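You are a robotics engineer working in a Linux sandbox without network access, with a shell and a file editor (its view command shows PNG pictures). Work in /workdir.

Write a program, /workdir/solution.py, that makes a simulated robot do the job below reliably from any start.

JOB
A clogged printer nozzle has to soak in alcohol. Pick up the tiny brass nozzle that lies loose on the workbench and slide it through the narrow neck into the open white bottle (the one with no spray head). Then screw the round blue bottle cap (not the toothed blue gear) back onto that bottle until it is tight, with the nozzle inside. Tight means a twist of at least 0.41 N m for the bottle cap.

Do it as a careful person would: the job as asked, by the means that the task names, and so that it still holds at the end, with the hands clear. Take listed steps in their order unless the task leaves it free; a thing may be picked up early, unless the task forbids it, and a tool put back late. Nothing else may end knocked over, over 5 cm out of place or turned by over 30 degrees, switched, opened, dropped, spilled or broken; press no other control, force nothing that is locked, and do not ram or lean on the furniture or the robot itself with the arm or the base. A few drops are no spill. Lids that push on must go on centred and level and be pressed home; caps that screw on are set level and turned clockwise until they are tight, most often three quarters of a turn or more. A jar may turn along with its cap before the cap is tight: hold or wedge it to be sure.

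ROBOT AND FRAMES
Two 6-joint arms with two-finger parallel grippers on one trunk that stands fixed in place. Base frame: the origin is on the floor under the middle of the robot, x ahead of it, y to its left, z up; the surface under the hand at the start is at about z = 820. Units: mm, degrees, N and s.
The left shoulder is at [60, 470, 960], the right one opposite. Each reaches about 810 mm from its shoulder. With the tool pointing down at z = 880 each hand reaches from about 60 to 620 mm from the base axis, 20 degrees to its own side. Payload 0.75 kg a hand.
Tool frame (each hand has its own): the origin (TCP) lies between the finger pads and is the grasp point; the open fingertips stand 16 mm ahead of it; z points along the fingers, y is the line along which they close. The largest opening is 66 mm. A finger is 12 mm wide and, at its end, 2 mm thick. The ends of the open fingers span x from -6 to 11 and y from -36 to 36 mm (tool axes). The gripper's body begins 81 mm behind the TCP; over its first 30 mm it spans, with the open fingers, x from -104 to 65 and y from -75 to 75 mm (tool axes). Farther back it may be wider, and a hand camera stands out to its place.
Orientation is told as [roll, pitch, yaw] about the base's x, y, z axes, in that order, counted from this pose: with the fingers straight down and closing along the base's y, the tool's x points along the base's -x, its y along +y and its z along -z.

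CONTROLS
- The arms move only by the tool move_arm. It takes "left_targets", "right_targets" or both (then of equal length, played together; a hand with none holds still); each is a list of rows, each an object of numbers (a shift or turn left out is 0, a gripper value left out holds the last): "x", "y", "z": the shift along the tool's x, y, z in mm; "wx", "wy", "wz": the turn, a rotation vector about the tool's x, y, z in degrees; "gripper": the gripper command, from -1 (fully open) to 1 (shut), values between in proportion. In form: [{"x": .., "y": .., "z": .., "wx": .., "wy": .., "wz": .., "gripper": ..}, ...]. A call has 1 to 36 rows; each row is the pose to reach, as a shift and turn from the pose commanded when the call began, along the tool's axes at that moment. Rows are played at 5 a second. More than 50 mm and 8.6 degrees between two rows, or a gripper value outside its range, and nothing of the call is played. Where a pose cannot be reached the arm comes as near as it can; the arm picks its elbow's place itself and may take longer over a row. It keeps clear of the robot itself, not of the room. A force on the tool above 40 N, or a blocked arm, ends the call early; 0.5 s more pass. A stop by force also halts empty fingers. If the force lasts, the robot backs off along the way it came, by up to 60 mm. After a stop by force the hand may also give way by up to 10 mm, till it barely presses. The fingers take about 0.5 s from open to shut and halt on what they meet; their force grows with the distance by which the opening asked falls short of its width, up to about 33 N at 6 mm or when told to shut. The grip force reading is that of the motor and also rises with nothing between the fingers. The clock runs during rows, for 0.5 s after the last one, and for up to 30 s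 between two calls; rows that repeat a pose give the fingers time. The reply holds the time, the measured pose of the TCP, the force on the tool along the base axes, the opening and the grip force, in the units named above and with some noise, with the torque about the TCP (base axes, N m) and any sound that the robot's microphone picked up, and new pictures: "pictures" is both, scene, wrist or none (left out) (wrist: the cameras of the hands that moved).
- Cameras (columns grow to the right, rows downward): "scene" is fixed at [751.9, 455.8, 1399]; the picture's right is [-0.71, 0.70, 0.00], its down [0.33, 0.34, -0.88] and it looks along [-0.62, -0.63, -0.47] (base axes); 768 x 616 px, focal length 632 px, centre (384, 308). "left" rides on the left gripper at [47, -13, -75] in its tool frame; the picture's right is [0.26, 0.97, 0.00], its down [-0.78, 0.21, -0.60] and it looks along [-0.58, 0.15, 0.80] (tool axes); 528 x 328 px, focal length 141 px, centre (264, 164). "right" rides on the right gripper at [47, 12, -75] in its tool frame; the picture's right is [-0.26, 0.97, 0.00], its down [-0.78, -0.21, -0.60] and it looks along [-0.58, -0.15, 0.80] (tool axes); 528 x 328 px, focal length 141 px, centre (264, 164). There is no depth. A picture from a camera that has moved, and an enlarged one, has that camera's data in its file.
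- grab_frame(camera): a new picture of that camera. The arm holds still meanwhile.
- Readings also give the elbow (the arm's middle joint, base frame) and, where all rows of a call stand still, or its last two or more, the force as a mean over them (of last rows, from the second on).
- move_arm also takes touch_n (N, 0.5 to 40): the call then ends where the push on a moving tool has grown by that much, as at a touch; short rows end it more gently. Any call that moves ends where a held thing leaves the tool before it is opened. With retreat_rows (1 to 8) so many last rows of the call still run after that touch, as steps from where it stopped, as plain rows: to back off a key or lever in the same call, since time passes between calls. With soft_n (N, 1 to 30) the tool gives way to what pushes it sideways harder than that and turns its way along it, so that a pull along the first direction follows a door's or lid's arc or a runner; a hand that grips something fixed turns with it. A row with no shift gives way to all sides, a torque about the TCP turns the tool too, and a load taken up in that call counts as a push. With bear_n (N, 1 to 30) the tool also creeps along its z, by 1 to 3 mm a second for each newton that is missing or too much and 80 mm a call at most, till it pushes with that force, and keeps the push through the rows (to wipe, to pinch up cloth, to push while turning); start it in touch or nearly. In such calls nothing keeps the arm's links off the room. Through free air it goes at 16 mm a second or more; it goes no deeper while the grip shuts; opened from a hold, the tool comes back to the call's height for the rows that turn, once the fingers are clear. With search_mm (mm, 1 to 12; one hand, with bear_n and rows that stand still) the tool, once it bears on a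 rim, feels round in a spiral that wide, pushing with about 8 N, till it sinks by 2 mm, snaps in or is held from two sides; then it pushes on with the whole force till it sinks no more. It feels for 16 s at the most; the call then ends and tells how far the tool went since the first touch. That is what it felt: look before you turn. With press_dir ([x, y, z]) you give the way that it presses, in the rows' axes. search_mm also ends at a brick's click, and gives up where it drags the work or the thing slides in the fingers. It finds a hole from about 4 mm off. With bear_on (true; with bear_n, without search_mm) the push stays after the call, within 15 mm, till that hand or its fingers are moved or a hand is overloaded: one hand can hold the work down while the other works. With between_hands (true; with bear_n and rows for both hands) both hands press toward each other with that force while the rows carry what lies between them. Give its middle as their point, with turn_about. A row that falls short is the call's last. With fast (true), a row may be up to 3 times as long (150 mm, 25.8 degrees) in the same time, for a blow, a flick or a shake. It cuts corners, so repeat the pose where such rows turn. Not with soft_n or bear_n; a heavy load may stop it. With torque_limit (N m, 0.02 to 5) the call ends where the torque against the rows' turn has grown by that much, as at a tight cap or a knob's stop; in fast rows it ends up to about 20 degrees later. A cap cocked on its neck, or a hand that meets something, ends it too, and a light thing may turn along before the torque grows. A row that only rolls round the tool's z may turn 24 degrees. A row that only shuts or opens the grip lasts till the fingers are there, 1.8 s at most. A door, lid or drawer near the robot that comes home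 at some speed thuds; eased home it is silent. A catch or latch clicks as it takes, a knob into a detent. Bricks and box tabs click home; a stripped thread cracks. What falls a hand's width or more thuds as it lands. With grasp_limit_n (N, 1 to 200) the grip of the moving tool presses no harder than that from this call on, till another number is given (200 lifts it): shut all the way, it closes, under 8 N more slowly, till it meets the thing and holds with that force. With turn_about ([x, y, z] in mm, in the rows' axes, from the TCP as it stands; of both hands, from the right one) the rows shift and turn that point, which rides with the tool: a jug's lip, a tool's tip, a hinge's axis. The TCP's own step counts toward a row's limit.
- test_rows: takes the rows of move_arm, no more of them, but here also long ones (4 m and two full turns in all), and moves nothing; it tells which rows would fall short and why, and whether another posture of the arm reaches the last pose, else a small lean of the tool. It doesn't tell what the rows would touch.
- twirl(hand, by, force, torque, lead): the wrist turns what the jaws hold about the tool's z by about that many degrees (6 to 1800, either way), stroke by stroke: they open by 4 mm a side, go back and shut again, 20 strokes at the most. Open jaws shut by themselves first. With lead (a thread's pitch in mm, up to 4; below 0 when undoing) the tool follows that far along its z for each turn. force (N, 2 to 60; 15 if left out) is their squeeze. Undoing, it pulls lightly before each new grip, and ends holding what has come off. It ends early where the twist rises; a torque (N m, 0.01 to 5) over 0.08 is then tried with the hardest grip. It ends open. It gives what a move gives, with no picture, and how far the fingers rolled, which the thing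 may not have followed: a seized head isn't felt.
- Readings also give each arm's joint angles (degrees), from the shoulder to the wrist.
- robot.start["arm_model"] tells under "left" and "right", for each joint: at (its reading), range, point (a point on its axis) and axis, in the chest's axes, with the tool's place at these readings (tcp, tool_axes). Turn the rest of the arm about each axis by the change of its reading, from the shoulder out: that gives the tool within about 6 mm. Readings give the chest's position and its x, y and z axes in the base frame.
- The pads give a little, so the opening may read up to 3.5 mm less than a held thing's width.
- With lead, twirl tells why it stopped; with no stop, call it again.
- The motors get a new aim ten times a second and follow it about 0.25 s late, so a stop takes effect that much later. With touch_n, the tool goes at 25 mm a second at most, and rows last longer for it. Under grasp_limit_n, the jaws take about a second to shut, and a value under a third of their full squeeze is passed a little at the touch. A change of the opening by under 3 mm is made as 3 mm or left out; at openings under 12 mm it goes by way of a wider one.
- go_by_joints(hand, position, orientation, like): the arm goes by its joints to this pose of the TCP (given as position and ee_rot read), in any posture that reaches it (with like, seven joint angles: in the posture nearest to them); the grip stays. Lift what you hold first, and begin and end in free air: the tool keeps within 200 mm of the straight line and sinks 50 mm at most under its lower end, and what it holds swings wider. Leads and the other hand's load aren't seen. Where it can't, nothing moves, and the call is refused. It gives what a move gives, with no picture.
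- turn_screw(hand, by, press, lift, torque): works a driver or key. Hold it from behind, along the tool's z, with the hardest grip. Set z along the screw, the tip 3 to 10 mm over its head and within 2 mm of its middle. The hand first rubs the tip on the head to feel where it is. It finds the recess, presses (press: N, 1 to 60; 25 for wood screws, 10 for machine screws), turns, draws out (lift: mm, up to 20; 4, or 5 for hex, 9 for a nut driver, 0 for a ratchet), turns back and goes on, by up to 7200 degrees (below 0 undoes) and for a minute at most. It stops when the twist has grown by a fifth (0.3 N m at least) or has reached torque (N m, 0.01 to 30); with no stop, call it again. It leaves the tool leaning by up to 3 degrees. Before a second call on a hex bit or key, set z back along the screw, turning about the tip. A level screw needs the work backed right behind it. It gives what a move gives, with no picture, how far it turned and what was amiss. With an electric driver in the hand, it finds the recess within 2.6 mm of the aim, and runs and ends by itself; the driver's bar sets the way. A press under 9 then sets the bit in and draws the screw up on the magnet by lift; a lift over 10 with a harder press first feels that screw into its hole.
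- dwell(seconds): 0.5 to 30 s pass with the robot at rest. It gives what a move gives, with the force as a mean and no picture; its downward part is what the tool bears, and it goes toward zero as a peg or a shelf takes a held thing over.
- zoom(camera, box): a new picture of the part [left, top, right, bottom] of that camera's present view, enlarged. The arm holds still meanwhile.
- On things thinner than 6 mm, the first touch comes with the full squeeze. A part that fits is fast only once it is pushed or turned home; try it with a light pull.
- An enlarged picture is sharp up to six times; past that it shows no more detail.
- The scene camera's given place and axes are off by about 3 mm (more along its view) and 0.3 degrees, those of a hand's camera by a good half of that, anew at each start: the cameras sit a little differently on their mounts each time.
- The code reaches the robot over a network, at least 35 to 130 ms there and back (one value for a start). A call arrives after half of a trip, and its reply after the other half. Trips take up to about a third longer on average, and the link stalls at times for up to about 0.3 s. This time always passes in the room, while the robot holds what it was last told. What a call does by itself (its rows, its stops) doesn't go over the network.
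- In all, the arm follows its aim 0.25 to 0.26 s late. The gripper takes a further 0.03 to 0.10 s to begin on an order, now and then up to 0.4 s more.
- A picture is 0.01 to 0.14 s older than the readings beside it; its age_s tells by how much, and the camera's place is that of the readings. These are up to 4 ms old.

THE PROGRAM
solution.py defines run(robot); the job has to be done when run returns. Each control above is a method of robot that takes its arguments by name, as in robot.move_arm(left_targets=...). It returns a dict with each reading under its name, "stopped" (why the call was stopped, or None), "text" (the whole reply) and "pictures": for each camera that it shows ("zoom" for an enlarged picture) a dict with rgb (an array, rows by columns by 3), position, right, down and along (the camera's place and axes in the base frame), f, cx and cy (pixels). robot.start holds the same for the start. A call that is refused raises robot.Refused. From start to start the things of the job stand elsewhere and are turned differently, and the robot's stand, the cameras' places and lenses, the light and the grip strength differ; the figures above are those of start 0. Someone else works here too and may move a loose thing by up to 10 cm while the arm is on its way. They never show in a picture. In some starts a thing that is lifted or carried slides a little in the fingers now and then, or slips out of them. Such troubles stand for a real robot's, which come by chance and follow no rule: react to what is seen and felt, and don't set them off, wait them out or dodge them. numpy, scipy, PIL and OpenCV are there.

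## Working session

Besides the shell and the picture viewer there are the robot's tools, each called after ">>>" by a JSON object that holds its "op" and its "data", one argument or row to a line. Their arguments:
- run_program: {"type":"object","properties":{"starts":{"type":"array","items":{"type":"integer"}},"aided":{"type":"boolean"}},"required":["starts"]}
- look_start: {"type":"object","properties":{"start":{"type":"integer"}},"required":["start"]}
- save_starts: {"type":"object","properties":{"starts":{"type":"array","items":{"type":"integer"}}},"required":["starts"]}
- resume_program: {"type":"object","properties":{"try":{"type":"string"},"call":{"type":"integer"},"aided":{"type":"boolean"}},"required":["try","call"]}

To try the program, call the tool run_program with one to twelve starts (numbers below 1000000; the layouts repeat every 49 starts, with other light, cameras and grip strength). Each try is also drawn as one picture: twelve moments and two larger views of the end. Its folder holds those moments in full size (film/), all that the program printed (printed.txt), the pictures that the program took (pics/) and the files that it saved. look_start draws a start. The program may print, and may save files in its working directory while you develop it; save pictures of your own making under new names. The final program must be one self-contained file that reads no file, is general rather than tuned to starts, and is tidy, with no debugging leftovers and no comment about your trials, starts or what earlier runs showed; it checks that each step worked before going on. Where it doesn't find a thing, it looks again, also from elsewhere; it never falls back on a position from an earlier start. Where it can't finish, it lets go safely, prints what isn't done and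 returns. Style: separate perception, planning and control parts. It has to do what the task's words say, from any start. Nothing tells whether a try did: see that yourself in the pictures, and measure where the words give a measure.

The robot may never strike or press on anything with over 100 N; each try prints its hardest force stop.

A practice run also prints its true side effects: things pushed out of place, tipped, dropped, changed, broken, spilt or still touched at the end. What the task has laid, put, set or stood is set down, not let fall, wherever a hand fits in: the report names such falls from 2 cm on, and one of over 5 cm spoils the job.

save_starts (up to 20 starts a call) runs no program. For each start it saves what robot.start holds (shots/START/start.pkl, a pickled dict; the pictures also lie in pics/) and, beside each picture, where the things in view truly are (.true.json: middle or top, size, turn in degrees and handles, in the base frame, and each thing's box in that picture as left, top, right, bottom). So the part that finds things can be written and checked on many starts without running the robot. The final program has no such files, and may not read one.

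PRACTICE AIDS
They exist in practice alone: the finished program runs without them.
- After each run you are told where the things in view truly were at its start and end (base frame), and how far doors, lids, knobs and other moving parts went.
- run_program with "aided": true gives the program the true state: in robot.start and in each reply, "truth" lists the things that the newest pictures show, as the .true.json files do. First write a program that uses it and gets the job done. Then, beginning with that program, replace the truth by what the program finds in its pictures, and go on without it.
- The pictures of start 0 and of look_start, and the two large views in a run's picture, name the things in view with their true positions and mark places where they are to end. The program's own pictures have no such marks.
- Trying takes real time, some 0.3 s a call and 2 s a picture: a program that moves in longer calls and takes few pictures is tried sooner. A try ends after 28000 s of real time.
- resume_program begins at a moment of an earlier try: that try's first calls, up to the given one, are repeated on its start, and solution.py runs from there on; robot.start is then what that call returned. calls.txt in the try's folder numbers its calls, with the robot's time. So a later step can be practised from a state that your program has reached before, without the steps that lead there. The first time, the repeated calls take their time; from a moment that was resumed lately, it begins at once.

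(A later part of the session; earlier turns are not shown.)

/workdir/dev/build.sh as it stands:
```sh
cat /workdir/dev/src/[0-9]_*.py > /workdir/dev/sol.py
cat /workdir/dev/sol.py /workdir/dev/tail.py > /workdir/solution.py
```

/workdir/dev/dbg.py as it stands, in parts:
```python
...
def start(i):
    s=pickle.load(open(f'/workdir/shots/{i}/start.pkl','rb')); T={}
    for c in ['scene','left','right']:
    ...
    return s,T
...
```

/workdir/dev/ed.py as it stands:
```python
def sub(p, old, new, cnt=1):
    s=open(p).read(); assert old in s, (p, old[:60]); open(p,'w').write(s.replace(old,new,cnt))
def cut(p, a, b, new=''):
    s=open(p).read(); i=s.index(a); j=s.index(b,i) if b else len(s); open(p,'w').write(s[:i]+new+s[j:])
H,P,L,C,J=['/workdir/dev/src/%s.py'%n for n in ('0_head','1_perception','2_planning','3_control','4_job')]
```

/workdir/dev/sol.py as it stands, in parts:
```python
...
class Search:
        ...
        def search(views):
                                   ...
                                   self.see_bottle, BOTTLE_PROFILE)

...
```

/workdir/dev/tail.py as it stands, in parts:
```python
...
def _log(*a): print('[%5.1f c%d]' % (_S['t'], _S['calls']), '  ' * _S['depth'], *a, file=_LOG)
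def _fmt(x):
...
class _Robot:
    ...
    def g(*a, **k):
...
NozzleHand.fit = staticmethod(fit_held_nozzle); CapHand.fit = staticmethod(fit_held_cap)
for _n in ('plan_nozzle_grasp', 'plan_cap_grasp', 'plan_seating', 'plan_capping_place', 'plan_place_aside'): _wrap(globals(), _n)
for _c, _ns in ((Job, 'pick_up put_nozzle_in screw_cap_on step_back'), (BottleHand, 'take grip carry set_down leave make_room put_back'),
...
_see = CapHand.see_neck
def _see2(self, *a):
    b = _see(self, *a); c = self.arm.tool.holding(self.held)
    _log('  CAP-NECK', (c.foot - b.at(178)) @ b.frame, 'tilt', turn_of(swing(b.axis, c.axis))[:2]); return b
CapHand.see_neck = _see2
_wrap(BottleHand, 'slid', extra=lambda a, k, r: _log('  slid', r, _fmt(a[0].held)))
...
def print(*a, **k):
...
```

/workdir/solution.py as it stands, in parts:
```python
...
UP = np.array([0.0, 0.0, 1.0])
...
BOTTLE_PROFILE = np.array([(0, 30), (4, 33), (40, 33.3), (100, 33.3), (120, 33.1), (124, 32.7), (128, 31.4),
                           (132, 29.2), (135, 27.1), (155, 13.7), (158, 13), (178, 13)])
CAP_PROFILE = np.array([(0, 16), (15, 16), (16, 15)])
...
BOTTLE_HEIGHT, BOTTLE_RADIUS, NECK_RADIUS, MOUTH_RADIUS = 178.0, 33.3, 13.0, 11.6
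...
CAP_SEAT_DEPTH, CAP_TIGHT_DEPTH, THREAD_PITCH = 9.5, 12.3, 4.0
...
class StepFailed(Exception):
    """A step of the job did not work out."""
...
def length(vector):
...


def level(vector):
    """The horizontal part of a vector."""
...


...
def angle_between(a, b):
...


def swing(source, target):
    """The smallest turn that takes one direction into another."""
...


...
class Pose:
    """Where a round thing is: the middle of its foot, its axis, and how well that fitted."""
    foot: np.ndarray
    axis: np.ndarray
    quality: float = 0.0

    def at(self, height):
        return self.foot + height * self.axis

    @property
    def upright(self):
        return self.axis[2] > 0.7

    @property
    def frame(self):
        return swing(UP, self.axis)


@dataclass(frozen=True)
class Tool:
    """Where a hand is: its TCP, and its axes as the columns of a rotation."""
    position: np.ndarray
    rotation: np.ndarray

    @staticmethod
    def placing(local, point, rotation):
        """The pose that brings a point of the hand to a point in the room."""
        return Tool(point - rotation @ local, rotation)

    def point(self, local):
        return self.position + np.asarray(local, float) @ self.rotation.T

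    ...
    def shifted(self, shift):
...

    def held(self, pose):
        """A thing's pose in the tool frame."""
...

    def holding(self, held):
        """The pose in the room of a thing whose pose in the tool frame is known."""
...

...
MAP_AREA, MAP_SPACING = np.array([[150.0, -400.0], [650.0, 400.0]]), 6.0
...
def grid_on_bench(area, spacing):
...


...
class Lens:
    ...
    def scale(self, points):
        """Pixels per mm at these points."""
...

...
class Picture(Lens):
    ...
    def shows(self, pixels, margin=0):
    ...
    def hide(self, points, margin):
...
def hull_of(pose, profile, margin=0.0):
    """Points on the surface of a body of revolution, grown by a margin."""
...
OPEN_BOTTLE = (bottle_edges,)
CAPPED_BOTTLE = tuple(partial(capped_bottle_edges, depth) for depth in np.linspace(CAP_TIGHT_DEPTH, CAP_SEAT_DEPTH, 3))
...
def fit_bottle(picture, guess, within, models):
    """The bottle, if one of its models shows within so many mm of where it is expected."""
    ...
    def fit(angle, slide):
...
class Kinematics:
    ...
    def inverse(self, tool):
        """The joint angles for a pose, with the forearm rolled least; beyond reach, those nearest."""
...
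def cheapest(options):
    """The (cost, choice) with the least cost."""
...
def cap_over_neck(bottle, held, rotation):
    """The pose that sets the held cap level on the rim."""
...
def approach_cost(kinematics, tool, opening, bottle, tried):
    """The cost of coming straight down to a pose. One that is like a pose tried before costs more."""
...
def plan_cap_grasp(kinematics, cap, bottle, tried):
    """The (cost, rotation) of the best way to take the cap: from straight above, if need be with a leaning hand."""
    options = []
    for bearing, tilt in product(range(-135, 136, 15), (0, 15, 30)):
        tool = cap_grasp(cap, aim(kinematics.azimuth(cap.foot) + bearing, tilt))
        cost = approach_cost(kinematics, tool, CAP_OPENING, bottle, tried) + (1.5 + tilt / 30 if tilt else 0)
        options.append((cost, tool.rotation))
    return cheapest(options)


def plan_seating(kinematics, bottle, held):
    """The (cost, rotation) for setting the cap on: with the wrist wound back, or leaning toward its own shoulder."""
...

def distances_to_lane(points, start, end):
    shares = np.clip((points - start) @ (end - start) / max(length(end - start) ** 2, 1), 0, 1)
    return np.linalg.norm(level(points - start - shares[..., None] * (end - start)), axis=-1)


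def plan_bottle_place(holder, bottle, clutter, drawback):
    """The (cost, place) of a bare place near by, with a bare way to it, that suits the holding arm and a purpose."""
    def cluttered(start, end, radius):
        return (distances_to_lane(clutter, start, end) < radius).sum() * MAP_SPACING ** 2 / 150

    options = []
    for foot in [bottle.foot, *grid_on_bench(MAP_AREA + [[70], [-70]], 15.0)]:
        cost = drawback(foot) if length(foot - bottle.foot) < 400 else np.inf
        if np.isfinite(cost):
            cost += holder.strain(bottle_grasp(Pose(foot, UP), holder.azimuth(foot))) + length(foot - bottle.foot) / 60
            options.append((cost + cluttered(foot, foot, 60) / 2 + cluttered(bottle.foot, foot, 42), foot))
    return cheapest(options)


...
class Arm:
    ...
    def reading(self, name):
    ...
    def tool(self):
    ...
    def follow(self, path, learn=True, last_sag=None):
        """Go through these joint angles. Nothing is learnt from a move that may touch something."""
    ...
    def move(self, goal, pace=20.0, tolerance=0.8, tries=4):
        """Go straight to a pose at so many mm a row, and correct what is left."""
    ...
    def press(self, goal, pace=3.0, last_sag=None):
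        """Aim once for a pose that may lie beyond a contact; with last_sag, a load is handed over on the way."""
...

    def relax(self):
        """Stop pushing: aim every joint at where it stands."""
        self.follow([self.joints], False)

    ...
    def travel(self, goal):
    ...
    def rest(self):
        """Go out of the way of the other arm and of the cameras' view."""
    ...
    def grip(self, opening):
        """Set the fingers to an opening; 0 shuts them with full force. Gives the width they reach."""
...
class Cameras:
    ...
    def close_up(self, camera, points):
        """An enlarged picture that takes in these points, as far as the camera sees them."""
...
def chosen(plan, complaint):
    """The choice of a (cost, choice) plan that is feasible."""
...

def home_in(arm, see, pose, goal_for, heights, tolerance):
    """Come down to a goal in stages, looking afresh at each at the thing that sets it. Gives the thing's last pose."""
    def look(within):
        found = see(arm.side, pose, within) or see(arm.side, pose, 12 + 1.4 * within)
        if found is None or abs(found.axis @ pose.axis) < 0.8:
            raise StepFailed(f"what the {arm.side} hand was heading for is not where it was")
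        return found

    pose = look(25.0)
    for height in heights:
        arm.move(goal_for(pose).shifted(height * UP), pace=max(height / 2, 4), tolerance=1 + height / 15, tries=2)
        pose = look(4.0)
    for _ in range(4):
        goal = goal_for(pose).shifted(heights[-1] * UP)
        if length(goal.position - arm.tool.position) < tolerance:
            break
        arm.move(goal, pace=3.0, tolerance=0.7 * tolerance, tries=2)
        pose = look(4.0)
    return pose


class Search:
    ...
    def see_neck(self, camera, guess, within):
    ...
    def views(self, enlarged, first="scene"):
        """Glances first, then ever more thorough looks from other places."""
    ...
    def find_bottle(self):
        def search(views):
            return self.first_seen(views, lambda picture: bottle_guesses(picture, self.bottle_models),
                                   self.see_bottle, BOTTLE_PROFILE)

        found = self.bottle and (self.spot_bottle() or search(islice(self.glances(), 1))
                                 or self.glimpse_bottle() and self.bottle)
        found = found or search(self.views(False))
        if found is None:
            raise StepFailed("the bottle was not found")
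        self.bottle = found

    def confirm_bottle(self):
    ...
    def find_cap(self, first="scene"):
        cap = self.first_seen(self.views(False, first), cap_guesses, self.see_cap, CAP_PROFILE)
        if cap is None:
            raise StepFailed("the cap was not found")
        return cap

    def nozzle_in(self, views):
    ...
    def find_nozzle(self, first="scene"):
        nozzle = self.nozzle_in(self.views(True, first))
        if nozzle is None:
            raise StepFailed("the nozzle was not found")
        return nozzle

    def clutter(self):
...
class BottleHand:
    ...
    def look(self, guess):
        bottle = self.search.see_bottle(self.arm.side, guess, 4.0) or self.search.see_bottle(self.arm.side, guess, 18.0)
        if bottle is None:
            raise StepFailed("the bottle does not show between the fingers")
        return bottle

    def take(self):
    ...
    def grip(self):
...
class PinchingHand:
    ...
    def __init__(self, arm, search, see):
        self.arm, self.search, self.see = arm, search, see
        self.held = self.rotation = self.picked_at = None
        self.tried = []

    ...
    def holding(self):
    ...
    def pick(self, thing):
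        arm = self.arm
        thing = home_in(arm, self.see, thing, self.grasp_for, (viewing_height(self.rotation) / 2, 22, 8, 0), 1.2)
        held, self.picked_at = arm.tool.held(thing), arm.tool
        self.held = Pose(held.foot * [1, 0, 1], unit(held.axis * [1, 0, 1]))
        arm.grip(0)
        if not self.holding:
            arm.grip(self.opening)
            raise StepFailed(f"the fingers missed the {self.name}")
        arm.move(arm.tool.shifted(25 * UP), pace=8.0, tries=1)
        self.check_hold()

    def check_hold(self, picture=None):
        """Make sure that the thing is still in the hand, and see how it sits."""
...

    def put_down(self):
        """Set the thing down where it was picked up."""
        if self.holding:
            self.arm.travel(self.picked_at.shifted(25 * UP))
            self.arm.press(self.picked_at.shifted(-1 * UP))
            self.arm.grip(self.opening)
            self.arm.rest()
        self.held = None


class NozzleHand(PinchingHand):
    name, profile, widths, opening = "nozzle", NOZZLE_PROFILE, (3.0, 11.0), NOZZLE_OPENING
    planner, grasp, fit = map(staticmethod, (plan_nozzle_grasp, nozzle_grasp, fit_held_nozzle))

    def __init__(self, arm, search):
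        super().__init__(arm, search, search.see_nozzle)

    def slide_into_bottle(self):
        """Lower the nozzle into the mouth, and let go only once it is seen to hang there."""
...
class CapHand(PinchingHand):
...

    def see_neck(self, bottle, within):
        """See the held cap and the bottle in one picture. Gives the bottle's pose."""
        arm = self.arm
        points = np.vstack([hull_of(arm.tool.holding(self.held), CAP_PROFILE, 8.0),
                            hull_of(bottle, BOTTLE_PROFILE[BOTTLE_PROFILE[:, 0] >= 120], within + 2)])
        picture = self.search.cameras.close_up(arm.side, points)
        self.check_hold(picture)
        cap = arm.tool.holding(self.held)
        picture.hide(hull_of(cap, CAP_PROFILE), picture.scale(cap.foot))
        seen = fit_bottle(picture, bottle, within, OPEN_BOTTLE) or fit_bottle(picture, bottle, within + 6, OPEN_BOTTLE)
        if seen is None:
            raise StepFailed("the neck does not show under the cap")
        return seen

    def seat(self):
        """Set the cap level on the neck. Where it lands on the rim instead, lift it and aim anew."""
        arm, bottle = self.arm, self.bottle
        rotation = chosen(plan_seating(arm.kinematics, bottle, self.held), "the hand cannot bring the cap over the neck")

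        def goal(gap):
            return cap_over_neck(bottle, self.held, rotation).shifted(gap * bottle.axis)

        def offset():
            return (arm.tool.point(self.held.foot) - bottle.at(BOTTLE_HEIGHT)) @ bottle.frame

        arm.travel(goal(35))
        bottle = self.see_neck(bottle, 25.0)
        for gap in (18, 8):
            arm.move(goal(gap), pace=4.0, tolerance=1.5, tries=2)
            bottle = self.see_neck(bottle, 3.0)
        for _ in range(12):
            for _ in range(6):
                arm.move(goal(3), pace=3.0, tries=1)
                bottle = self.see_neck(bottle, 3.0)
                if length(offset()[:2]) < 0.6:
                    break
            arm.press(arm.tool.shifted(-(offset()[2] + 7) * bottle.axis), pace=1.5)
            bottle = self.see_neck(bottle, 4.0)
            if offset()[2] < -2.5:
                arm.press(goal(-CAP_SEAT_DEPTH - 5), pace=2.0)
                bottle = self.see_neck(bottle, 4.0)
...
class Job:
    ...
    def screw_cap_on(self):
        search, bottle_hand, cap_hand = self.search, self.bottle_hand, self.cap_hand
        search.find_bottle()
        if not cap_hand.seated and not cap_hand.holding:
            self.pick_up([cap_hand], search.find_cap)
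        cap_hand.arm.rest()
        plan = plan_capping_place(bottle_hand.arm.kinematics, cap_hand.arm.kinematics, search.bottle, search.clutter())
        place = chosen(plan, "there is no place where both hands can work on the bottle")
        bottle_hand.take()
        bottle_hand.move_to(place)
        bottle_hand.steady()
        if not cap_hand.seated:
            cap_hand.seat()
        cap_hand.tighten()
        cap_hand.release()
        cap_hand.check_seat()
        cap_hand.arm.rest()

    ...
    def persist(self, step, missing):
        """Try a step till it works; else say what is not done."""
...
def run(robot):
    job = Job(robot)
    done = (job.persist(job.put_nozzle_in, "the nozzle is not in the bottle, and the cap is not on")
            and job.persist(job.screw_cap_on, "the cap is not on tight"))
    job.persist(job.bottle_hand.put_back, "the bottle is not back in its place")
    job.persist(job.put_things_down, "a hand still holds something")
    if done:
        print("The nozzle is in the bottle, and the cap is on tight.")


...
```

>>> {"op": "run_program", "data": {
  "starts": [58,23,0,27],
  "aided": true
}}

```text
start 58: the program ran to its end; ended at 478 s after 423 calls; force stops 0; side effects: none; picture: runs/029_start58/film.png
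truly, at the start (base frame, mm): brass nozzle middle [371.0, 217.0, 830.0], turned -161.0 degrees; alcohol bottle middle [304.0, -16.0, 909.0], turned -143.0 degrees; spray bottle trigger middle [593.0, -50.0, 1000.0], turned to -0.0 degrees (shut 0.0, open 20.0); bottle cap middle [360.0, -220.0, 828.0], turned -90.0 degrees; test cube middle [380.0, 262.0, 830.0], turned -90.0 degrees; alcohol spray bottle middle [600.0, -80.0, 932.0], turned -76.0 degrees
truly, at the end (base frame, mm): alcohol bottle middle [306.0, -16.0, 909.0], turned -145.0 degrees; test cube middle [380.0, 262.0, 830.0], turned -90.0 degrees; caliper slider middle [539.0, 381.0, 830.0], slid to -0.0 (shut 0.0, open 130.0); bottle cap middle [306.0, -16.0, 994.0], turned -179.0 degrees; printed panel middle [575.0, 275.0, 830.0], turned -97.0 degrees; digital caliper middle [604.0, 373.0, 823.0], turned 0.0 degrees; printer plug middle [658.0, -360.0, 867.0], turned -90.0 degrees; lamp plug middle [658.0, -475.0, 867.0], turned -90.0 degrees; lamp head middle [544.0, -710.0, 977.0], turned to -0.0 degrees (shut 0.0, open 60.0); dryer plug middle [658.0, -245.0, 867.0], turned -90.0 degrees; paint brush middle [600.0, 530.0, 828.0], turned -14.0 degrees; spray bottle trigger middle [593.0, -50.0, 1000.0], turned to -0.0 degrees (shut 0.0, open 20.0); sanding block middle [560.0, 145.0, 835.0], turned 22.0 degrees; alcohol spray bottle middle [600.0, -80.0, 932.0], turned -76.0 degrees
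truly, parts that move: spray bottle trigger turns from 0 (shut) to 20 (open) degrees: -0 at the start, -0 to -0 on the way, -0 at the end; lamp head turns from 0 (shut) to 60 (open) degrees: -0 at the start, -0 to -0 on the way, -0 at the end; caliper slider slides from 0 (shut) to 130 (open) mm: -0 at the start, -0 to -0 on the way, -0 at the end
P +1/5 +1/4 +1/4 +1/4 +2/10 +2/9 +3/12
Q +2/8 +1/4 +1/4 +2/8 +1/4 +1/4 +1/4
held [ -1.2  -0.6 -57.3]
The nozzle is in the bottle, and the cap is on tight.

start 23: the program ran to its end; ended at 737 s after 631 calls; force stops 0; side effects: none; picture: runs/029_start23/film.png
truly, at the start (base frame, mm): brass nozzle middle [382.0, 3.0, 830.0], turned 80.0 degrees; alcohol bottle middle [446.0, -95.0, 909.0], turned -6.0 degrees; bottle cap middle [360.0, -170.0, 828.0], turned -90.0 degrees; spray bottle trigger middle [593.0, 0.0, 1000.0], turned to -0.0 degrees (shut 0.0, open 20.0); filament curl middle [530.0, 510.0, 827.0], turned 150.0 degrees; caliper slider middle [539.0, 431.0, 830.0], slid to -0.0 (shut 0.0, open 130.0); test cube middle [380.0, 232.0, 830.0], turned -90.0 degrees
truly, at the end (base frame, mm): alcohol bottle middle [449.0, -96.0, 909.0], turned -6.0 degrees; bottle cap middle [449.0, -96.0, 994.0], turned -176.0 degrees; test cube middle [380.0, 232.0, 830.0], turned -90.0 degrees; lamp head middle [544.0, -660.0, 977.0], turned to -0.0 degrees (shut 0.0, open 60.0); lamp plug middle [658.0, -425.0, 867.0], turned -90.0 degrees; printer plug middle [658.0, -310.0, 867.0], turned -90.0 degrees; sanding block middle [560.0, 195.0, 835.0], turned 22.0 degrees; dryer plug middle [658.0, -195.0, 867.0], turned -90.0 degrees
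truly, parts that move: spray bottle trigger turns from 0 (shut) to 20 (open) degrees: -0 at the start, -0 to -0 on the way, -0 at the end; caliper slider slides from 0 (shut) to 130 (open) mm: -0 at the start, -0 to -0 on the way, -0 at the end; lamp head turns from 0 (shut) to 60 (open) degrees: -0 at the start, -0 to -0 on the way, -0 at the end
P -6/35 +2/13 +4/21 +3/14 +2/12 +2/12 +1/4
Q +2/8 +1/4 +2/8 +1/4 +1/4 +1/4 +1/4
held [ -1.7  -0.9 -57.3]
The nozzle is in the bottle, and the cap is on tight.

start 0: the program ran to its end; ended at 776 s after 742 calls; force stops 0; side effects: none; picture: runs/029_start0/film.png
truly, at the start (base frame, mm): brass nozzle middle [375.0, 156.0, 830.0], turned 105.0 degrees; alcohol bottle middle [284.0, 102.0, 909.0], turned -74.0 degrees; lamp head middle [544.0, -560.0, 977.0], turned to -0.0 degrees (shut 0.0, open 60.0); test cube middle [319.0, 270.0, 830.0], turned -90.0 degrees; lamp neck middle [549.0, -680.0, 986.0], turned to -0.1 degrees (shut 0.0, open 50.0); spray bottle trigger middle [593.0, 100.0, 1000.0], turned to -0.0 degrees (shut 0.0, open 20.0)
truly, at the end (base frame, mm): alcohol bottle middle [284.0, 101.0, 909.0], turned -76.0 degrees; bottle cap middle [285.0, 101.0, 994.0], turned 168.0 degrees; test cube middle [319.0, 270.0, 830.0], turned -90.0 degrees; lamp head middle [544.0, -560.0, 977.0], turned to -0.0 degrees (shut 0.0, open 60.0); spray bottle trigger middle [593.0, 100.0, 1000.0], turned to -0.0 degrees (shut 0.0, open 20.0); lamp neck middle [549.0, -680.0, 986.0], turned to -0.1 degrees (shut 0.0, open 50.0); lamp plug middle [658.0, -325.0, 867.0], turned -90.0 degrees; printer plug middle [658.0, -210.0, 867.0], turned -90.0 degrees
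truly, parts that move: lamp head turns from 0 (shut) to 60 (open) degrees: -0 at the start, -0 to -0 on the way, -0 at the end; lamp neck turns from 0 (shut) to 50 (open) degrees: -0.1 at the start, -0.1 to -0.1 on the way, -0.1 at the end; spray bottle trigger turns from 0 (shut) to 20 (open) degrees: -0 at the start, -0 to -0 on the way, -0 at the end; caliper slider slides from 0 (shut) to 130 (open) mm: -0 at the start, -0 to -0 on the way, -0 at the end
P +2/11 +4/25 +5/31 +2/13 +3/17 +2/13 +2/12
Q +2/8 +1/4 +3/12 +3/12 +4/16 +4/16 +2/8
held [ -2.   -0.5 -57.3]
The nozzle is in the bottle, and the cap is on tight.

start 27: the program ran to its end; ended at 864 s after 747 calls; force stops 0; side effects: none; picture: runs/029_start27/film.png
truly, at the start (base frame, mm): brass nozzle middle [292.0, 358.0, 830.0], turned -19.0 degrees; alcohol bottle middle [465.0, 54.0, 909.0], turned 58.0 degrees; lamp head middle [544.0, -610.0, 977.0], turned to -0.0 degrees (shut 0.0, open 60.0); test cube middle [380.0, 347.0, 830.0], turned -90.0 degrees; lamp neck middle [549.0, -730.0, 986.0], turned to -0.1 degrees (shut 0.0, open 50.0); spray bottle trigger middle [593.0, 50.0, 1000.0], turned to -0.0 degrees (shut 0.0, open 20.0)
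truly, at the end (base frame, mm): alcohol bottle middle [467.0, 56.0, 909.0], turned 54.0 degrees; test cube middle [380.0, 347.0, 830.0], turned -90.0 degrees; lamp head middle [544.0, -610.0, 977.0], turned to -0.0 degrees (shut 0.0, open 60.0); bottle cap middle [467.0, 56.0, 994.0], turned 111.0 degrees; lamp plug middle [658.0, -375.0, 867.0], turned -90.0 degrees; printer plug middle [658.0, -260.0, 867.0], turned -90.0 degrees; lamp neck middle [549.0, -730.0, 986.0], turned to -0.1 degrees (shut 0.0, open 50.0); spray bottle trigger middle [593.0, 50.0, 1000.0], turned to -0.0 degrees (shut 0.0, open 20.0)
truly, parts that move: lamp head turns from 0 (shut) to 60 (open) degrees: -0 at the start, -0 to -0 on the way, -0 at the end; lamp neck turns from 0 (shut) to 50 (open) degrees: -0.1 at the start, -0.1 to -0.1 on the way, -0.1 at the end; spray bottle trigger turns from 0 (shut) to 20 (open) degrees: -0 at the start, -0 to -0 on the way, -0 at the end; caliper slider slides from 0 (shut) to 130 (open) mm: -0 at the start, -0 to -0 on the way, -0 at the end
P +1/7 +2/10 +4/19 +3/16 +4/24 +1/4 +2/11
Q +3/12 +1/4 +1/4 +1/4 +3/12 +1/4 +2/8
held [ -3.6  -1.4 -57.2]
The nozzle is in the bottle, and the cap is on tight.
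```

```bash
cd /workdir/dev && cat > heldst.py <<'EOF'
import glob,re,sys
import numpy as np
for d in sorted(glob.glob('/workdir/runs/*')):
    if int(d.split('/')[-1][:3])<int(sys.argv[1]): continue
    try: L=open(d+'/log.txt').read().split('\n')
    except: continue
    out=[]
    for nm,h in (('nozzle',16),('cap',8)):
        P=[]
        for l in L:
            m=re.search(r'fit_held_%s.*Pose\(\[(.*?)\] \[(.*?)\]'%nm,l)
            if m: f,a=(np.array(g.split(),float) for g in m.groups()); P.append((f+h*a/57.3,a))
        P=P[:3]
        if len(P)>1:
            dd=max(np.linalg.norm(b[0]-a[0]) for a,b in zip(P,P[1:])); da=max(np.linalg.norm(b[1]-a[1]) for a,b in zip(P,P[1:]))
            if dd>1.0 or da>5: out.append('%s %.1fmm %.0fdeg'%(nm,dd,da))
    sl=sum('slid True' in l for l in L); so=sum('slipped out' in l and 'PRINT' in l for l in L)
    if out or sl or so: print(d.split('/')[-1],*out,'bottle slid',sl,'out',so)
EOF
python heldst.py 22
```

```text
023_start0 bottle slid 3 out 0
023_start7 bottle slid 3 out 0
024_start10 nozzle 2.6mm 13deg cap 1.4mm 2deg bottle slid 2 out 0
024_start16 cap 1.6mm 1deg bottle slid 1 out 0
024_start19 nozzle 1.4mm 4deg cap 1.5mm 1deg bottle slid 3 out 0
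024_start8 nozzle 1.0mm 2deg bottle slid 3 out 0
025_start20 bottle slid 1 out 0
025_start21 nozzle 1.9mm 2deg bottle slid 0 out 0
025_start22 nozzle 1.3mm 17deg cap 1.2mm 2deg bottle slid 3 out 1
025_start23 nozzle 2.6mm 4deg bottle slid 0 out 0
025_start25 nozzle 2.1mm 1deg bottle slid 1 out 0
025_start26 bottle slid 3 out 1
026_start27 bottle slid 1 out 0
026_start28 cap 1.7mm 1deg bottle slid 0 out 0
026_start29 nozzle 2.2mm 4deg bottle slid 0 out 0
026_start30 nozzle 1.8mm 2deg bottle slid 1 out 0
026_start31 nozzle 1.7mm 2deg cap 1.4mm 1deg bottle slid 2 out 0
026_start32 nozzle 1.8mm 2deg bottle slid 3 out 0
026_start33 nozzle 1.1mm 1deg bottle slid 0 out 0
027_start49 cap 3.8mm 12deg bottle slid 0 out 0
027_start50 nozzle 1.5mm 2deg bottle slid 0 out 0
027_start51 cap 1.0mm 1deg bottle slid 0 out 0
027_start54 nozzle 1.4mm 4deg bottle slid 0 out 0
027_start55 nozzle 1.4mm 4deg bottle slid 2 out 0
027_start56 nozzle 1.4mm 1deg cap 1.4mm 2deg bottle slid 3 out 0
027_start57 cap 2.1mm 1deg bottle slid 0 out 0
028_start23 nozzle 2.0mm 3deg bottle slid 0 out 0
029_start0 cap 2.5mm 2deg bottle slid 3 out 0
029_start23 nozzle 2.1mm 3deg bottle slid 0 out 0
029_start27 nozzle 2.9mm 5deg bottle slid 4 out 0
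```

```bash
cd /workdir/dev && cat > e3.py <<'EOF'
from ed import *
sub(C,'''    def relax(self):''','''    def sink(self, goal, axis):
        """Get onto the line through a pose with the first small step, and press on along it; no joint turns back."""
        height = (self.tool.position - goal.position) @ axis
        gaps = np.linspace(height, 0, int(abs(height) / 1.5) + 2)[1:]
        self.follow([self.kinematics.inverse(goal.shifted(gap * axis)) for gap in gaps], False)

    def relax(self):''')
cut(J,'''    def see_neck(self, bottle, within):
        """See the held cap''','''    @property
    def ready_to_turn''','''    def see_neck(self, bottle, within):
        """See the held cap and the bottle in one picture. Gives the bottle's pose, if enough of it shows."""
        arm = self.arm
        points = np.vstack([hull_of(arm.tool.holding(self.held), CAP_PROFILE, 8.0),
                            hull_of(bottle, BOTTLE_PROFILE[BOTTLE_PROFILE[:, 0] >= 120], within + 2)])
        picture = self.search.cameras.close_up(arm.side, points)
        self.check_hold(picture)
        cap = arm.tool.holding(self.held)
        picture.hide(hull_of(cap, CAP_PROFILE), picture.scale(cap.foot))
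        fits = (fit_bottle(picture, bottle, reach, OPEN_BOTTLE) for reach in (within, within + 6))
        return next((fit for fit in fits if fit and fit.quality > 0.62), None)

    def seat(self):
        """Set the cap level on the neck. Where it lands on the rim instead, lift it and allow for the miss."""
        arm, bottle, allowance = self.arm, self.bottle, np.zeros(3)
        rotation = chosen(plan_seating(arm.kinematics, bottle, self.held), "the hand cannot bring the cap over the neck")

        def goal(gap):
            return cap_over_neck(bottle, self.held, rotation).shifted(gap * bottle.axis + allowance)

        def miss():
            return arm.tool.point(self.held.foot) - bottle.at(BOTTLE_HEIGHT)

        def look(within):
            return required(self.see_neck(bottle, within), "the neck does not show under the cap")

        arm.travel(goal(35))
        bottle = look(25.0)
        arm.move(goal(18), pace=4.0, tolerance=1.5, tries=2)
        for _ in range(10):
            for gap in (10, 5):
                bottle = look(4.0)
                arm.move(goal(gap), pace=3.0, tries=1)
            bottle = self.see_neck(bottle, 4.0) or bottle
            arm.sink(goal(-7), bottle.axis)
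            bottle = self.see_neck(bottle, 4.0) or bottle
            if miss() @ bottle.axis < -2.5:
                arm.press(goal(-CAP_SEAT_DEPTH - 5), pace=2.0)
                bottle = self.see_neck(bottle, 4.0) or bottle
            if miss() @ bottle.axis < 2 - CAP_SEAT_DEPTH:
                self.seated, self.turned, self.search.bottle_models = True, 0.0, CAPPED_BOTTLE
                self.offset, self.bottle_axis = bottle.foot - self.search.bottle.foot, bottle.axis
                return
            allowance = allowance - 0.5 * level(miss())
            arm.press(arm.tool.shifted((16 - miss() @ bottle.axis) * bottle.axis))
        raise StepFailed("the cap did not go onto the neck")

''')
sub(J,'''def home_in(''','''def required(finding, complaint):
    if finding is None:
        raise StepFailed(complaint)
    return finding


def home_in(''')
sub(J,'''        found = found or search(self.views(False))
        if found is None:
            raise StepFailed("the bottle was not found")
        self.bottle = found
''','''        self.bottle = required(found or search(self.views(False)), "the bottle was not found")
''')
sub(J,'''        if cap is None:
            raise StepFailed("the cap was not found")
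        return cap
''','''        return required(cap, "the cap was not found")
''')
sub(J,'''        nozzle = self.nozzle_in(self.views(True, first))
        if nozzle is None:
            raise StepFailed("the nozzle was not found")
        return nozzle
''','''        return required(self.nozzle_in(self.views(True, first)), "the nozzle was not found")
''')
sub(J,'''        if bottle is None:
            raise StepFailed("the bottle does not show between the fingers")
        return bottle
''','''        return required(bottle, "the bottle does not show between the fingers")
''')
# put down
sub(J,'''        self.held = self.rotation = self.picked_at = None
''','''        self.held = self.rotation = self.lay = None
''')
sub(J,'''        held, self.picked_at = arm.tool.held(thing), arm.tool
''','''        self.lay, self.rotation, held = thing, arm.tool.rotation, arm.tool.held(thing)
''')
cut(J,'''    def put_down(self):''','''class NozzleHand''','''    @property
    def swung(self):
        """Whether the thing has swung far round in the fingers since it was picked up."""
        return self.holding and angle_between(self.rotation @ self.held.axis, self.lay.axis) > 12

    def put_down(self):
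        """Set the thing down as it lay, on or near its old place."""
        arm, search = self.arm, self.search
        if self.holding:
            rotation = swing(self.rotation @ self.held.axis, self.lay.axis) @ self.rotation
            as_it_lay = Tool.placing(self.held.foot, self.lay.foot, rotation)
            plan = plan_put_down(arm.kinematics, as_it_lay, self.opening, search.bottle, search.clutter())
            goal = chosen(plan, f"there is no room to put the {self.name} down")
            arm.travel(goal.shifted(25 * UP))
            arm.press(goal.shifted(-2 * UP))
            arm.grip(self.opening)
            arm.rest()
        self.held = None


''')
sub(J,'''        if not cap_hand.seated and not cap_hand.holding:
''','''        if not cap_hand.seated and cap_hand.swung:
            cap_hand.put_down()
        if not cap_hand.seated and not cap_hand.holding:
''')
sub(J,'''    job.persist(job.bottle_hand.put_back, "the bottle is not back in its place")
    job.persist(job.put_things_down, "a hand still holds something")
''','''    job.persist(job.bottle_hand.put_back, "the bottle is not back in its place")
    job.persist(job.put_things_down, "a hand still holds something")
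''')
cut(L,'''def distances_to_lane''','''    options = []
    for foot in [bottle.foot''','''def clutter_cost(clutter, start, end, radius):
    """Grows with the area that is not bare within a radius of the way from one place to another."""
    way = level(end - start)
    shares = np.clip((clutter - start) @ way / max(way @ way, 1), 0, 1)
    distances = np.linalg.norm(level(clutter - start - shares[:, None] * way), axis=-1)
    return (distances < radius).sum() * MAP_SPACING ** 2 / 150


def plan_put_down(kinematics, tool, opening, bottle, clutter):
    """The (cost, pose) to set a thing down at this pose of the hand or, if that is crowded, on a bare place near by."""
    tools = [tool.shifted(level(shift)) for shift in grid_on_bench(np.array([[-120, -120], [121, 121]]), 30)]
    return cheapest((approach_cost(kinematics, other, opening, bottle, []) + length(other.position - tool.position) / 60
                     + clutter_cost(clutter, other.position, other.position, 40), other) for other in tools)


def plan_bottle_place(holder, bottle, clutter, drawback):
    """The (cost, place) of a bare place near by, with a bare way to it, that suits the holding arm and a purpose."""
''')
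sub(L,'''            options.append((cost + cluttered(foot, foot, 60) / 2 + cluttered(bottle.foot, foot, 42), foot))
''','''            cost += clutter_cost(clutter, foot, foot, 60) / 2 + clutter_cost(clutter, bottle.foot, foot, 42)
            options.append((cost, foot))
''')
sub('tail.py','''    b = _see(self, *a); c = self.arm.tool.holding(self.held)
''','''    b = _see(self, *a); c = self.arm.tool.holding(self.held)
    if b is None: _log('  CAP-NECK hidden'); return b
''')
sub('tail.py',"plan_capping_place', 'plan_place_aside')","plan_capping_place', 'plan_place_aside', 'plan_put_down')")
EOF
python e3.py && ./build.sh && python -c "import sol" && sed -i 's/if ins and .CAP-NECK. in l:/if ins and "CAP-NECK [" in l:/' seatst.py && cat > exp_fault.py <<'EOF'

# ---- fault injection: the hand lets go of what it holds, or a first sighting is shifted ----
def _let_go(arm):
    _log('INJECT let go', arm.side, _fmt(arm.tool)); arm.grip(arm.width + 14); arm.grip(0)
def _once(owner, name, when, action, skip=0):
    f = getattr(owner, name); st = dict(skip=skip, done=False)
    def g(self, *a, **k):
        r = f(self, *a, **k)
        if not st['done'] and when(self):
            st['skip'] -= 1
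            if st['skip'] < 0: st['done'] = True; r = action(self, r)
        return r
    setattr(owner, name, g)
def _inject(kind):
    if kind == 'nozzle_low': _once(PinchingHand, 'pick', lambda h: h.name == 'nozzle', lambda h, r: _let_go(h.arm))
    if kind == 'nozzle_high': _once(Arm, 'rise', lambda a: 3 < a.width < 11, lambda a, r: _let_go(a))
    if kind == 'nozzle_over': _once(Arm, 'hover', lambda a: 3 < a.width < 11, lambda a, r: _let_go(a))
    if kind == 'cap_low': _once(PinchingHand, 'pick', lambda h: h.name == 'cap', lambda h, r: _let_go(h.arm))
    if kind == 'cap_high': _once(Arm, 'rise', lambda a: 26 < a.width < 34 and a.reading('grip_force') > 10, lambda a, r: _let_go(a))
    if kind == 'cap_rest': _once(Arm, 'rest', lambda a: 26 < a.width < 34 and a.reading('grip_force') > 10, lambda a, r: _let_go(a))
    if kind == 'cap_over': _once(Arm, 'travel', lambda a: 26 < a.width < 34 and a.reading('grip_force') > 10, lambda a, r: _let_go(a), 1)
_run1 = run
def run(robot):
    key = int(abs(robot.start['left_position'][0] * 10) + abs(robot.start['right_position'][2] * 10))
    kinds = KINDS[key % len(KINDS)]; print('inject', kinds)
    for kind in kinds.split('+'): _inject(kind)
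    _run1(robot)
EOF
cat exp_fault.py >> ../solution.py; echo "KINDS = ['nozzle_low+cap_low', 'nozzle_high+cap_high']" >> ../solution.py
```

```text
(no output)
```

>>> {"op": "run_program", "data": {
  "starts": [59,60,61,62],
  "aided": true
}}

```text
start 59: the program ran to its end; ended at 339 s after 524 calls; force stops 0; side effects: none; picture: runs/030_start59/film.png
truly, at the start (base frame, mm): brass nozzle middle [481.0, 119.0, 830.0], turned -92.0 degrees; alcohol bottle middle [516.0, -1.0, 909.0], turned 157.0 degrees; lamp head middle [594.0, -560.0, 977.0], turned to -0.0 degrees (shut 0.0, open 60.0); lamp neck middle [599.0, -680.0, 986.0], turned to -0.1 degrees (shut 0.0, open 50.0); spray bottle trigger middle [643.0, 100.0, 1000.0], turned to -0.0 degrees (shut 0.0, open 20.0); bottle cap middle [410.0, -70.0, 828.0], turned -90.0 degrees
truly, at the end (base frame, mm): alcohol bottle middle [516.0, -1.0, 909.0], turned 157.0 degrees; lamp head middle [594.0, -560.0, 977.0], turned to -0.0 degrees (shut 0.0, open 60.0); test cube middle [517.0, 270.0, 830.0], turned -90.0 degrees; sanding block middle [610.0, 295.0, 835.0], turned 22.0 degrees; printed panel middle [625.0, 425.0, 830.0], turned -97.0 degrees; lamp neck middle [599.0, -680.0, 986.0], turned to -0.1 degrees (shut 0.0, open 50.0); caliper slider middle [589.0, 531.0, 830.0], slid to -0.0 (shut 0.0, open 130.0); spray bottle trigger middle [643.0, 100.0, 1000.0], turned to -0.0 degrees (shut 0.0, open 20.0); bottle cap middle [410.0, -70.0, 828.0], turned -90.0 degrees; lamp plug middle [708.0, -325.0, 867.0], turned -90.0 degrees
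truly, parts that move: lamp head turns from 0 (shut) to 60 (open) degrees: -0 at the start, -0 to -0 on the way, -0 at the end; lamp neck turns from 0 (shut) to 50 (open) degrees: -0.1 at the start, -0.1 to -0.1 on the way, -0.1 at the end; spray bottle trigger turns from 0 (shut) to 20 (open) degrees: -0 at the start, -0 to -0 on the way, -0 at the end; caliper slider slides from 0 (shut) to 130 (open) mm: -0 at the start, -0 to -0 on the way, -0 at the end; spares drawer slides from 0 (shut) to 105 (open) mm: 0 at the start, 0 to 0 on the way, 0 at the end; spacers drawer slides from 0 (shut) to 105 (open) mm: 0 at the start, 0 to 0 on the way, 0 at the end; clips drawer slides from 0 (shut) to 105 (open) mm: 0 at the start, 0 to 0 on the way, 0 at the end
inject nozzle_low+cap_low
Setback: the nozzle slipped out of the fingers.
Setback: the nozzle is on the bench again.
Setback: no hand can get at the nozzle.
Setback: no hand can get at the nozzle.
Setback: no hand can get at the nozzle.
Setback: no hand can get at the nozzle.
Not done: the nozzle is not in the bottle, and the cap is not on.

start 60: the program ran to its end; ended at 591 s after 468 calls; force stops 0; side effects: none; picture: runs/030_start60/film.png
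truly, at the start (base frame, mm): brass nozzle middle [352.0, 106.0, 830.0], turned 164.0 degrees; alcohol bottle middle [411.0, 22.0, 909.0], turned -167.0 degrees; bottle cap middle [360.0, -70.0, 828.0], turned -90.0 degrees; spray bottle trigger middle [593.0, 100.0, 1000.0], turned to -0.0 degrees (shut 0.0, open 20.0); test cube middle [428.0, 270.0, 830.0], turned -90.0 degrees; alcohol spray bottle middle [600.0, 70.0, 932.0], turned -76.0 degrees
truly, at the end (base frame, mm): alcohol bottle middle [415.0, 27.0, 909.0], turned -155.0 degrees; lamp head middle [544.0, -560.0, 977.0], turned to -0.0 degrees (shut 0.0, open 60.0); bottle cap middle [415.0, 27.0, 994.0], turned 110.0 degrees; lamp neck middle [549.0, -680.0, 986.0], turned to -0.1 degrees (shut 0.0, open 50.0); lamp plug middle [658.0, -325.0, 867.0], turned -90.0 degrees; printer plug middle [658.0, -210.0, 867.0], turned -90.0 degrees
truly, parts that move: spray bottle trigger turns from 0 (shut) to 20 (open) degrees: -0 at the start, -0 to -0 on the way, -0 at the end; lamp head turns from 0 (shut) to 60 (open) degrees: -0 at the start, -0 to -0 on the way, -0 at the end; lamp switch turns from -12 (shut) to 12 (open) degrees: -12 at the start, -12 to -12 on the way, -12 at the end; lamp neck turns from 0 (shut) to 50 (open) degrees: -0.1 at the start, -0.1 to -0.1 on the way, -0.1 at the end
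inject nozzle_low+cap_low
Setback: the nozzle slipped out of the fingers.
Setback: the cap slipped out of the fingers.
Setback: the bottle slipped out of the fingers.
While stepping back: the bottle does not show between the fingers.
The nozzle is in the bottle, and the cap is on tight.

start 61: the program ran to its end; ended at 537 s after 406 calls; force stops 0; side effects: none; picture: runs/030_start61/film.png
truly, at the start (base frame, mm): brass nozzle middle [339.0, 130.0, 830.0], turned -121.0 degrees; alcohol bottle middle [474.0, -49.0, 909.0], turned -106.0 degrees; bottle cap middle [360.0, -70.0, 828.0], turned -90.0 degrees; spray bottle trigger middle [593.0, 100.0, 1000.0], turned to -0.0 degrees (shut 0.0, open 20.0); test cube middle [465.0, 270.0, 830.0], turned -90.0 degrees; alcohol spray bottle middle [600.0, 70.0, 932.0], turned -76.0 degrees
truly, at the end (base frame, mm): alcohol bottle middle [475.0, -52.0, 909.0], turned -97.0 degrees; lamp head middle [544.0, -560.0, 977.0], turned to -0.0 degrees (shut 0.0, open 60.0); sanding block middle [560.0, 295.0, 835.0], turned 22.0 degrees; printed panel middle [575.0, 425.0, 830.0], turned -97.0 degrees; bottle cap middle [475.0, -52.0, 994.0], turned 161.0 degrees; caliper slider middle [539.0, 531.0, 830.0], slid to -0.0 (shut 0.0, open 130.0); lamp neck middle [549.0, -680.0, 986.0], turned to -0.1 degrees (shut 0.0, open 50.0); spray bottle trigger middle [593.0, 100.0, 1000.0], turned to -0.0 degrees (shut 0.0, open 20.0); lamp plug middle [658.0, -325.0, 867.0], turned -90.0 degrees; digital caliper middle [604.0, 523.0, 823.0], turned 0.0 degrees; filament curl middle [530.0, 610.0, 827.0], turned 150.0 degrees; sponge middle [585.0, 185.0, 836.0]; printer plug middle [658.0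, -210.0, 867.0], turned -90.0 degrees
truly, parts that move: spray bottle trigger turns from 0 (shut) to 20 (open) degrees: -0 at the start, -0 to -0 on the way, -0 at the end; lamp head turns from 0 (shut) to 60 (open) degrees: -0 at the start, -0 to -0 on the way, -0 at the end; lamp neck turns from 0 (shut) to 50 (open) degrees: -0.1 at the start, -0.1 to -0.1 on the way, -0.1 at the end; caliper slider slides from 0 (shut) to 130 (open) mm: -0 at the start, -0 to -0 on the way, -0 at the end
inject nozzle_high+cap_high
Setback: the nozzle slipped out of the fingers.
solution.py:1669: UserWarning: Gimbal lock detected. Setting third angle to zero since it is not possible to uniquely determine all angles.
  arm.hover(goal_for(search.bottle).shifted(40 * UP))
Setback: go_by_joints was refused: it found no way there; nothing moved.
Setback: the cap slipped out of the fingers.
The nozzle is in the bottle, and the cap is on tight.

start 62: the program ran to its end; ended at 517 s after 408 calls; force stops 0; side effects: none; picture: runs/030_start62/film.png
truly, at the start (base frame, mm): brass nozzle middle [332.0, 293.0, 830.0], turned -42.0 degrees; alcohol bottle middle [364.0, 153.0, 909.0], turned -173.0 degrees; lamp head middle [544.0, -610.0, 977.0], turned to -0.0 degrees (shut 0.0, open 60.0); test cube middle [380.0, 363.0, 830.0], turned -90.0 degrees; lamp neck middle [549.0, -730.0, 986.0], turned to -0.1 degrees (shut 0.0, open 50.0); spray bottle trigger middle [593.0, 50.0, 1000.0], turned to -0.0 degrees (shut 0.0, open 20.0); sanding block middle [560.0, 245.0, 835.0], turned 22.0 degrees
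truly, at the end (base frame, mm): alcohol bottle middle [364.0, 156.0, 909.0], turned -174.0 degrees; bottle cap middle [364.0, 156.0, 994.0], turned -129.0 degrees; test cube middle [380.0, 363.0, 830.0], turned -90.0 degrees; lamp head middle [544.0, -610.0, 977.0], turned to -0.0 degrees (shut 0.0, open 60.0); caliper slider middle [539.0, 481.0, 830.0], slid to -0.0 (shut 0.0, open 130.0); printed panel middle [575.0, 375.0, 830.0], turned -97.0 degrees; sanding block middle [560.0, 245.0, 835.0], turned 22.0 degrees; filament curl middle [530.0, 560.0, 827.0], turned 150.0 degrees; lamp plug middle [658.0, -375.0, 867.0], turned -90.0 degrees; digital caliper middle [604.0, 474.0, 823.0], turned 0.0 degrees; printer plug middle [658.0, -260.0, 867.0], turned -90.0 degrees; lamp neck middle [549.0, -730.0, 986.0], turned to -0.1 degrees (shut 0.0, open 50.0); spray bottle trigger middle [593.0, 50.0, 1000.0], turned to -0.0 degrees (shut 0.0, open 20.0); filament curl middle [645.0, 300.0, 827.0], turned -90.0 degrees
truly, parts that move: lamp head turns from 0 (shut) to 60 (open) degrees: -0 at the start, -0 to -0 on the way, -0 at the end; lamp neck turns from 0 (shut) to 50 (open) degrees: -0.1 at the start, -0.1 to -0.1 on the way, -0.1 at the end; spray bottle trigger turns from 0 (shut) to 20 (open) degrees: -0 at the start, -0 to -0 on the way, -0 at the end; caliper slider slides from 0 (shut) to 130 (open) mm: -0 at the start, -0 to -0 on the way, -0 at the end
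inject nozzle_low+cap_low
Setback: the nozzle slipped out of the fingers.
Setback: go_by_joints was refused: it found no way there; nothing moved.
Setback: what the left hand was heading for is not where it was.
Setback: the cap slipped out of the fingers.
The nozzle is in the bottle, and the cap is on tight.
```

```bash
cd /workdir/dev && L=../runs/030_start59/log.txt; n=$(grep -n "INJECT" $L | head -1 | cut -d: -f1); sed -n "$n,\$p" $L | grep -v "  move \|fit_bottle\|confirm_bottle\|find_bottle\|> release\|> leave" | cut -c1-165 | head -75
```

```text
[ 44.3 c38]      INJECT let go left Tool([482.7 117.2 867.4] z[ 17.6  -8.3 -53.9])
[ 46.0 c39]        grip l 20.8 -> 20.8 force 0.1
[ 47.5 c40]        grip l 0 -> 0.0 force 25.5
[ 47.5 c40]    = pick_up .
[ 47.5 c40]    > slide_into_bottle
[ 53.0 c43]           TRUE brass nozzle [481.0, 118.0, 830.0] 0 -92.0
[ 55.0 c44]      !! slide_into_bottle the nozzle slipped out of the fingers
[ 55.0 c44]    !! put_nozzle_in the nozzle slipped out of the fingers
[ 55.0 c44]  PRINT Setback: the nozzle slipped out of the fingers.
[ 55.0 c44]  > step_back
[ 61.5 c47]  > put_nozzle_in
[ 61.5 c48]    > pick_up (., .)
[ 61.5 c48]      > find_nozzle
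[ 61.5 c50]        = fit_nozzle #16 scene Pose([482.9 112.9 815.7] [ 1.2  1.2 57.3] q0.77) moved [-5.3 -5.7 -4.3]
[ 61.5 c50]      = find_nozzle Pose([485.6 115.8 820. ] [ 0.   0.  57.3] q0.00)
[ 61.5 c50]      = plan (2.19, R[z[ 16.5 -23.4 -49.6] x[-28.6  40.5 -28.6]])
[ 61.5 c50]      = plan (inf, None)
[ 61.5 c50]      = plan (2.19, R[z[ 16.5 -23.4 -49.6] x[-28.6  40.5 -28.6]])
[ 61.5 c50]      = plan (inf, None)
[ 61.5 c50]      > approach Pose([485.6 115.8 820. ] [ 0.   0.  57.3] q0.00)
[ 61.5 c50]        = plan (2.19, R[z[ 16.5 -23.4 -49.6] x[-28.6  40.5 -28.6]])
[ 65.3 c51]          grip l 32.0 -> 32.1 force 0.0
[ 71.7 c55]        = fit_nozzle #18 hand Pose([472.8 117.3 812.7] [ 1.8 -0.6 57.3] q0.80) moved [-12.5   1.4  -7.3]
[ 71.7 c55]      = approach .
[ 71.7 c55]      > pick Pose([485.6 115.8 820. ] [ 0.   0.  57.3] q0.00)
[ 71.7 c56]        = fit_nozzle #19 hand Pose([472.5 117.7 814.5] [ 1.9 -0.7 57.3] q0.85) moved [-12.8   1.8  -5.5]
[ 74.3 c58]        = fit_nozzle #20 hand Pose([473.8 114.9 813. ] [ 2.8 -1.4 57.2] q0.83) moved [ 1.4 -2.9 -1.5]
[ 76.3 c60]        = fit_nozzle #21 hand Pose([474.7 112.8 813.3] [ 2.9 -1.7 57.2] q0.83) moved [ 1.  -2.1  0.3]
[ 79.9 c63]        = fit_nozzle #22 hand Pose([474.8 111.7 813.5] [ 2.9 -1.5 57.2] q0.81) moved [ 0.1 -1.1  0.1]
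[ 83.0 c66]        = fit_nozzle #23 hand Pose([475.2 111.7 813.8] [ 2.5 -1.6 57.2] q0.82) moved [0.3 0.  0.3]
[ 86.0 c69]        = fit_nozzle #24 hand Pose([474.8 111.5 813.7] [ 2.8 -1.4 57.2] q0.82) moved [-0.3 -0.2 -0.1]
[ 88.1 c70]          grip l 0 -> 7.8 force 33.1
[ 90.0 c72]           TRUE brass nozzle [480.0, 118.0, 855.0] 2 -93.0
[ 90.0 c72]        = fit_held_nozzle #25 hand Pose([ 9.9 -0.  22.7] [-33.1   1.5 -46.7] q0.56)
[ 90.0 c72]    = pick_up .
[ 90.0 c72]    > slide_into_bottle
[ 95.4 c75]           TRUE brass nozzle [519.0, 6.0, 1050.0] 19 -86.0
[ 97.4 c77]         TRUE brass nozzle [519.0, 3.0, 1052.0] 19 -87.0
[ 97.4 c77]      = fit_held_nozzle #27 hand Pose([ 9.6  0.1 23.7] [-33.8   1.4 -46.2] q0.68)
[101.5 c81]         TRUE brass nozzle [511.0, 2.0, 1015.0] 19 -86.0
[104.7 c84]         TRUE brass nozzle [514.0, 3.0, 1004.0] 19 -86.0
[104.7 c85]      = fit_held_nozzle #31 hand Pose([ 5.2  0.9 26.3] [-19.1  -1.  -54. ] q0.35)
[107.1 c86]        grip l 20 -> 19.7 force 0.0
[118.0 c93]       TRUE brass nozzle [506.0, -7.0, 828.0] 86 80.0
[118.0 c95]    = fit_nozzle #32 hand None
[118.0 c96]    = fit_nozzle #33 hand None
[118.0 c97]    = fit_nozzle #34 hand Pose([605.6 297.7 823.1] [ 1.   1.2 57.3] q0.51) moved [-4.  -2.8  3.1]
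[118.0 c98]    !! put_nozzle_in the nozzle is on the bench again
[118.0 c98]  PRINT Setback: the nozzle is on the bench again.
[118.0 c98]  > step_back
[118.0 c98]  > put_nozzle_in
[118.0 c99]    > pick_up (., .)
[118.0 c99]      > find_nozzle
[118.0 c102]        = fit_nozzle #37 hand None
[142.1 c150]        = fit_nozzle #38 hand None
[142.1 c153]        = fit_nozzle #39 hand None
[151.3 c178]        = fit_nozzle #40 hand Pose([660.6  92.3 822.5] [-55.  -13.    9.7] q0.37) moved [10.5  8.4 -4.2]
[151.3 c179]      = find_nozzle Pose([660.4  92.  824.6] [-55.8 -13.2   0. ] q0.00)
[151.3 c179]      = plan (inf, None)
[151.3 c179]      = plan (inf, None)
[159.1 c182]      > approach Pose([660.4  92.  824.6] [-55.8 -13.2   0. ] q0.00)
[159.1 c182]        = plan (inf, None)
[159.1 c182]        !! approach no hand can get at the nozzle
[159.1 c182]      !! pick_up no hand can get at the nozzle
[159.1 c182]    !! put_nozzle_in no hand can get at the nozzle
[159.1 c182]  PRINT Setback: no hand can get at the nozzle.
[159.1 c182]  > step_back
[159.1 c182]  > put_nozzle_in
[159.1 c183]    > pick_up (., .)
[159.1 c183]      > find_nozzle
[159.1 c186]        = fit_nozzle #43 hand None
[159.1 c187]        = fit_nozzle #44 hand None
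[159.1 c188]        = fit_nozzle #45 hand None
[179.8 c236]        = fit_nozzle #46 hand None
[187.8 c251]        = fit_nozzle #47 scene None
```

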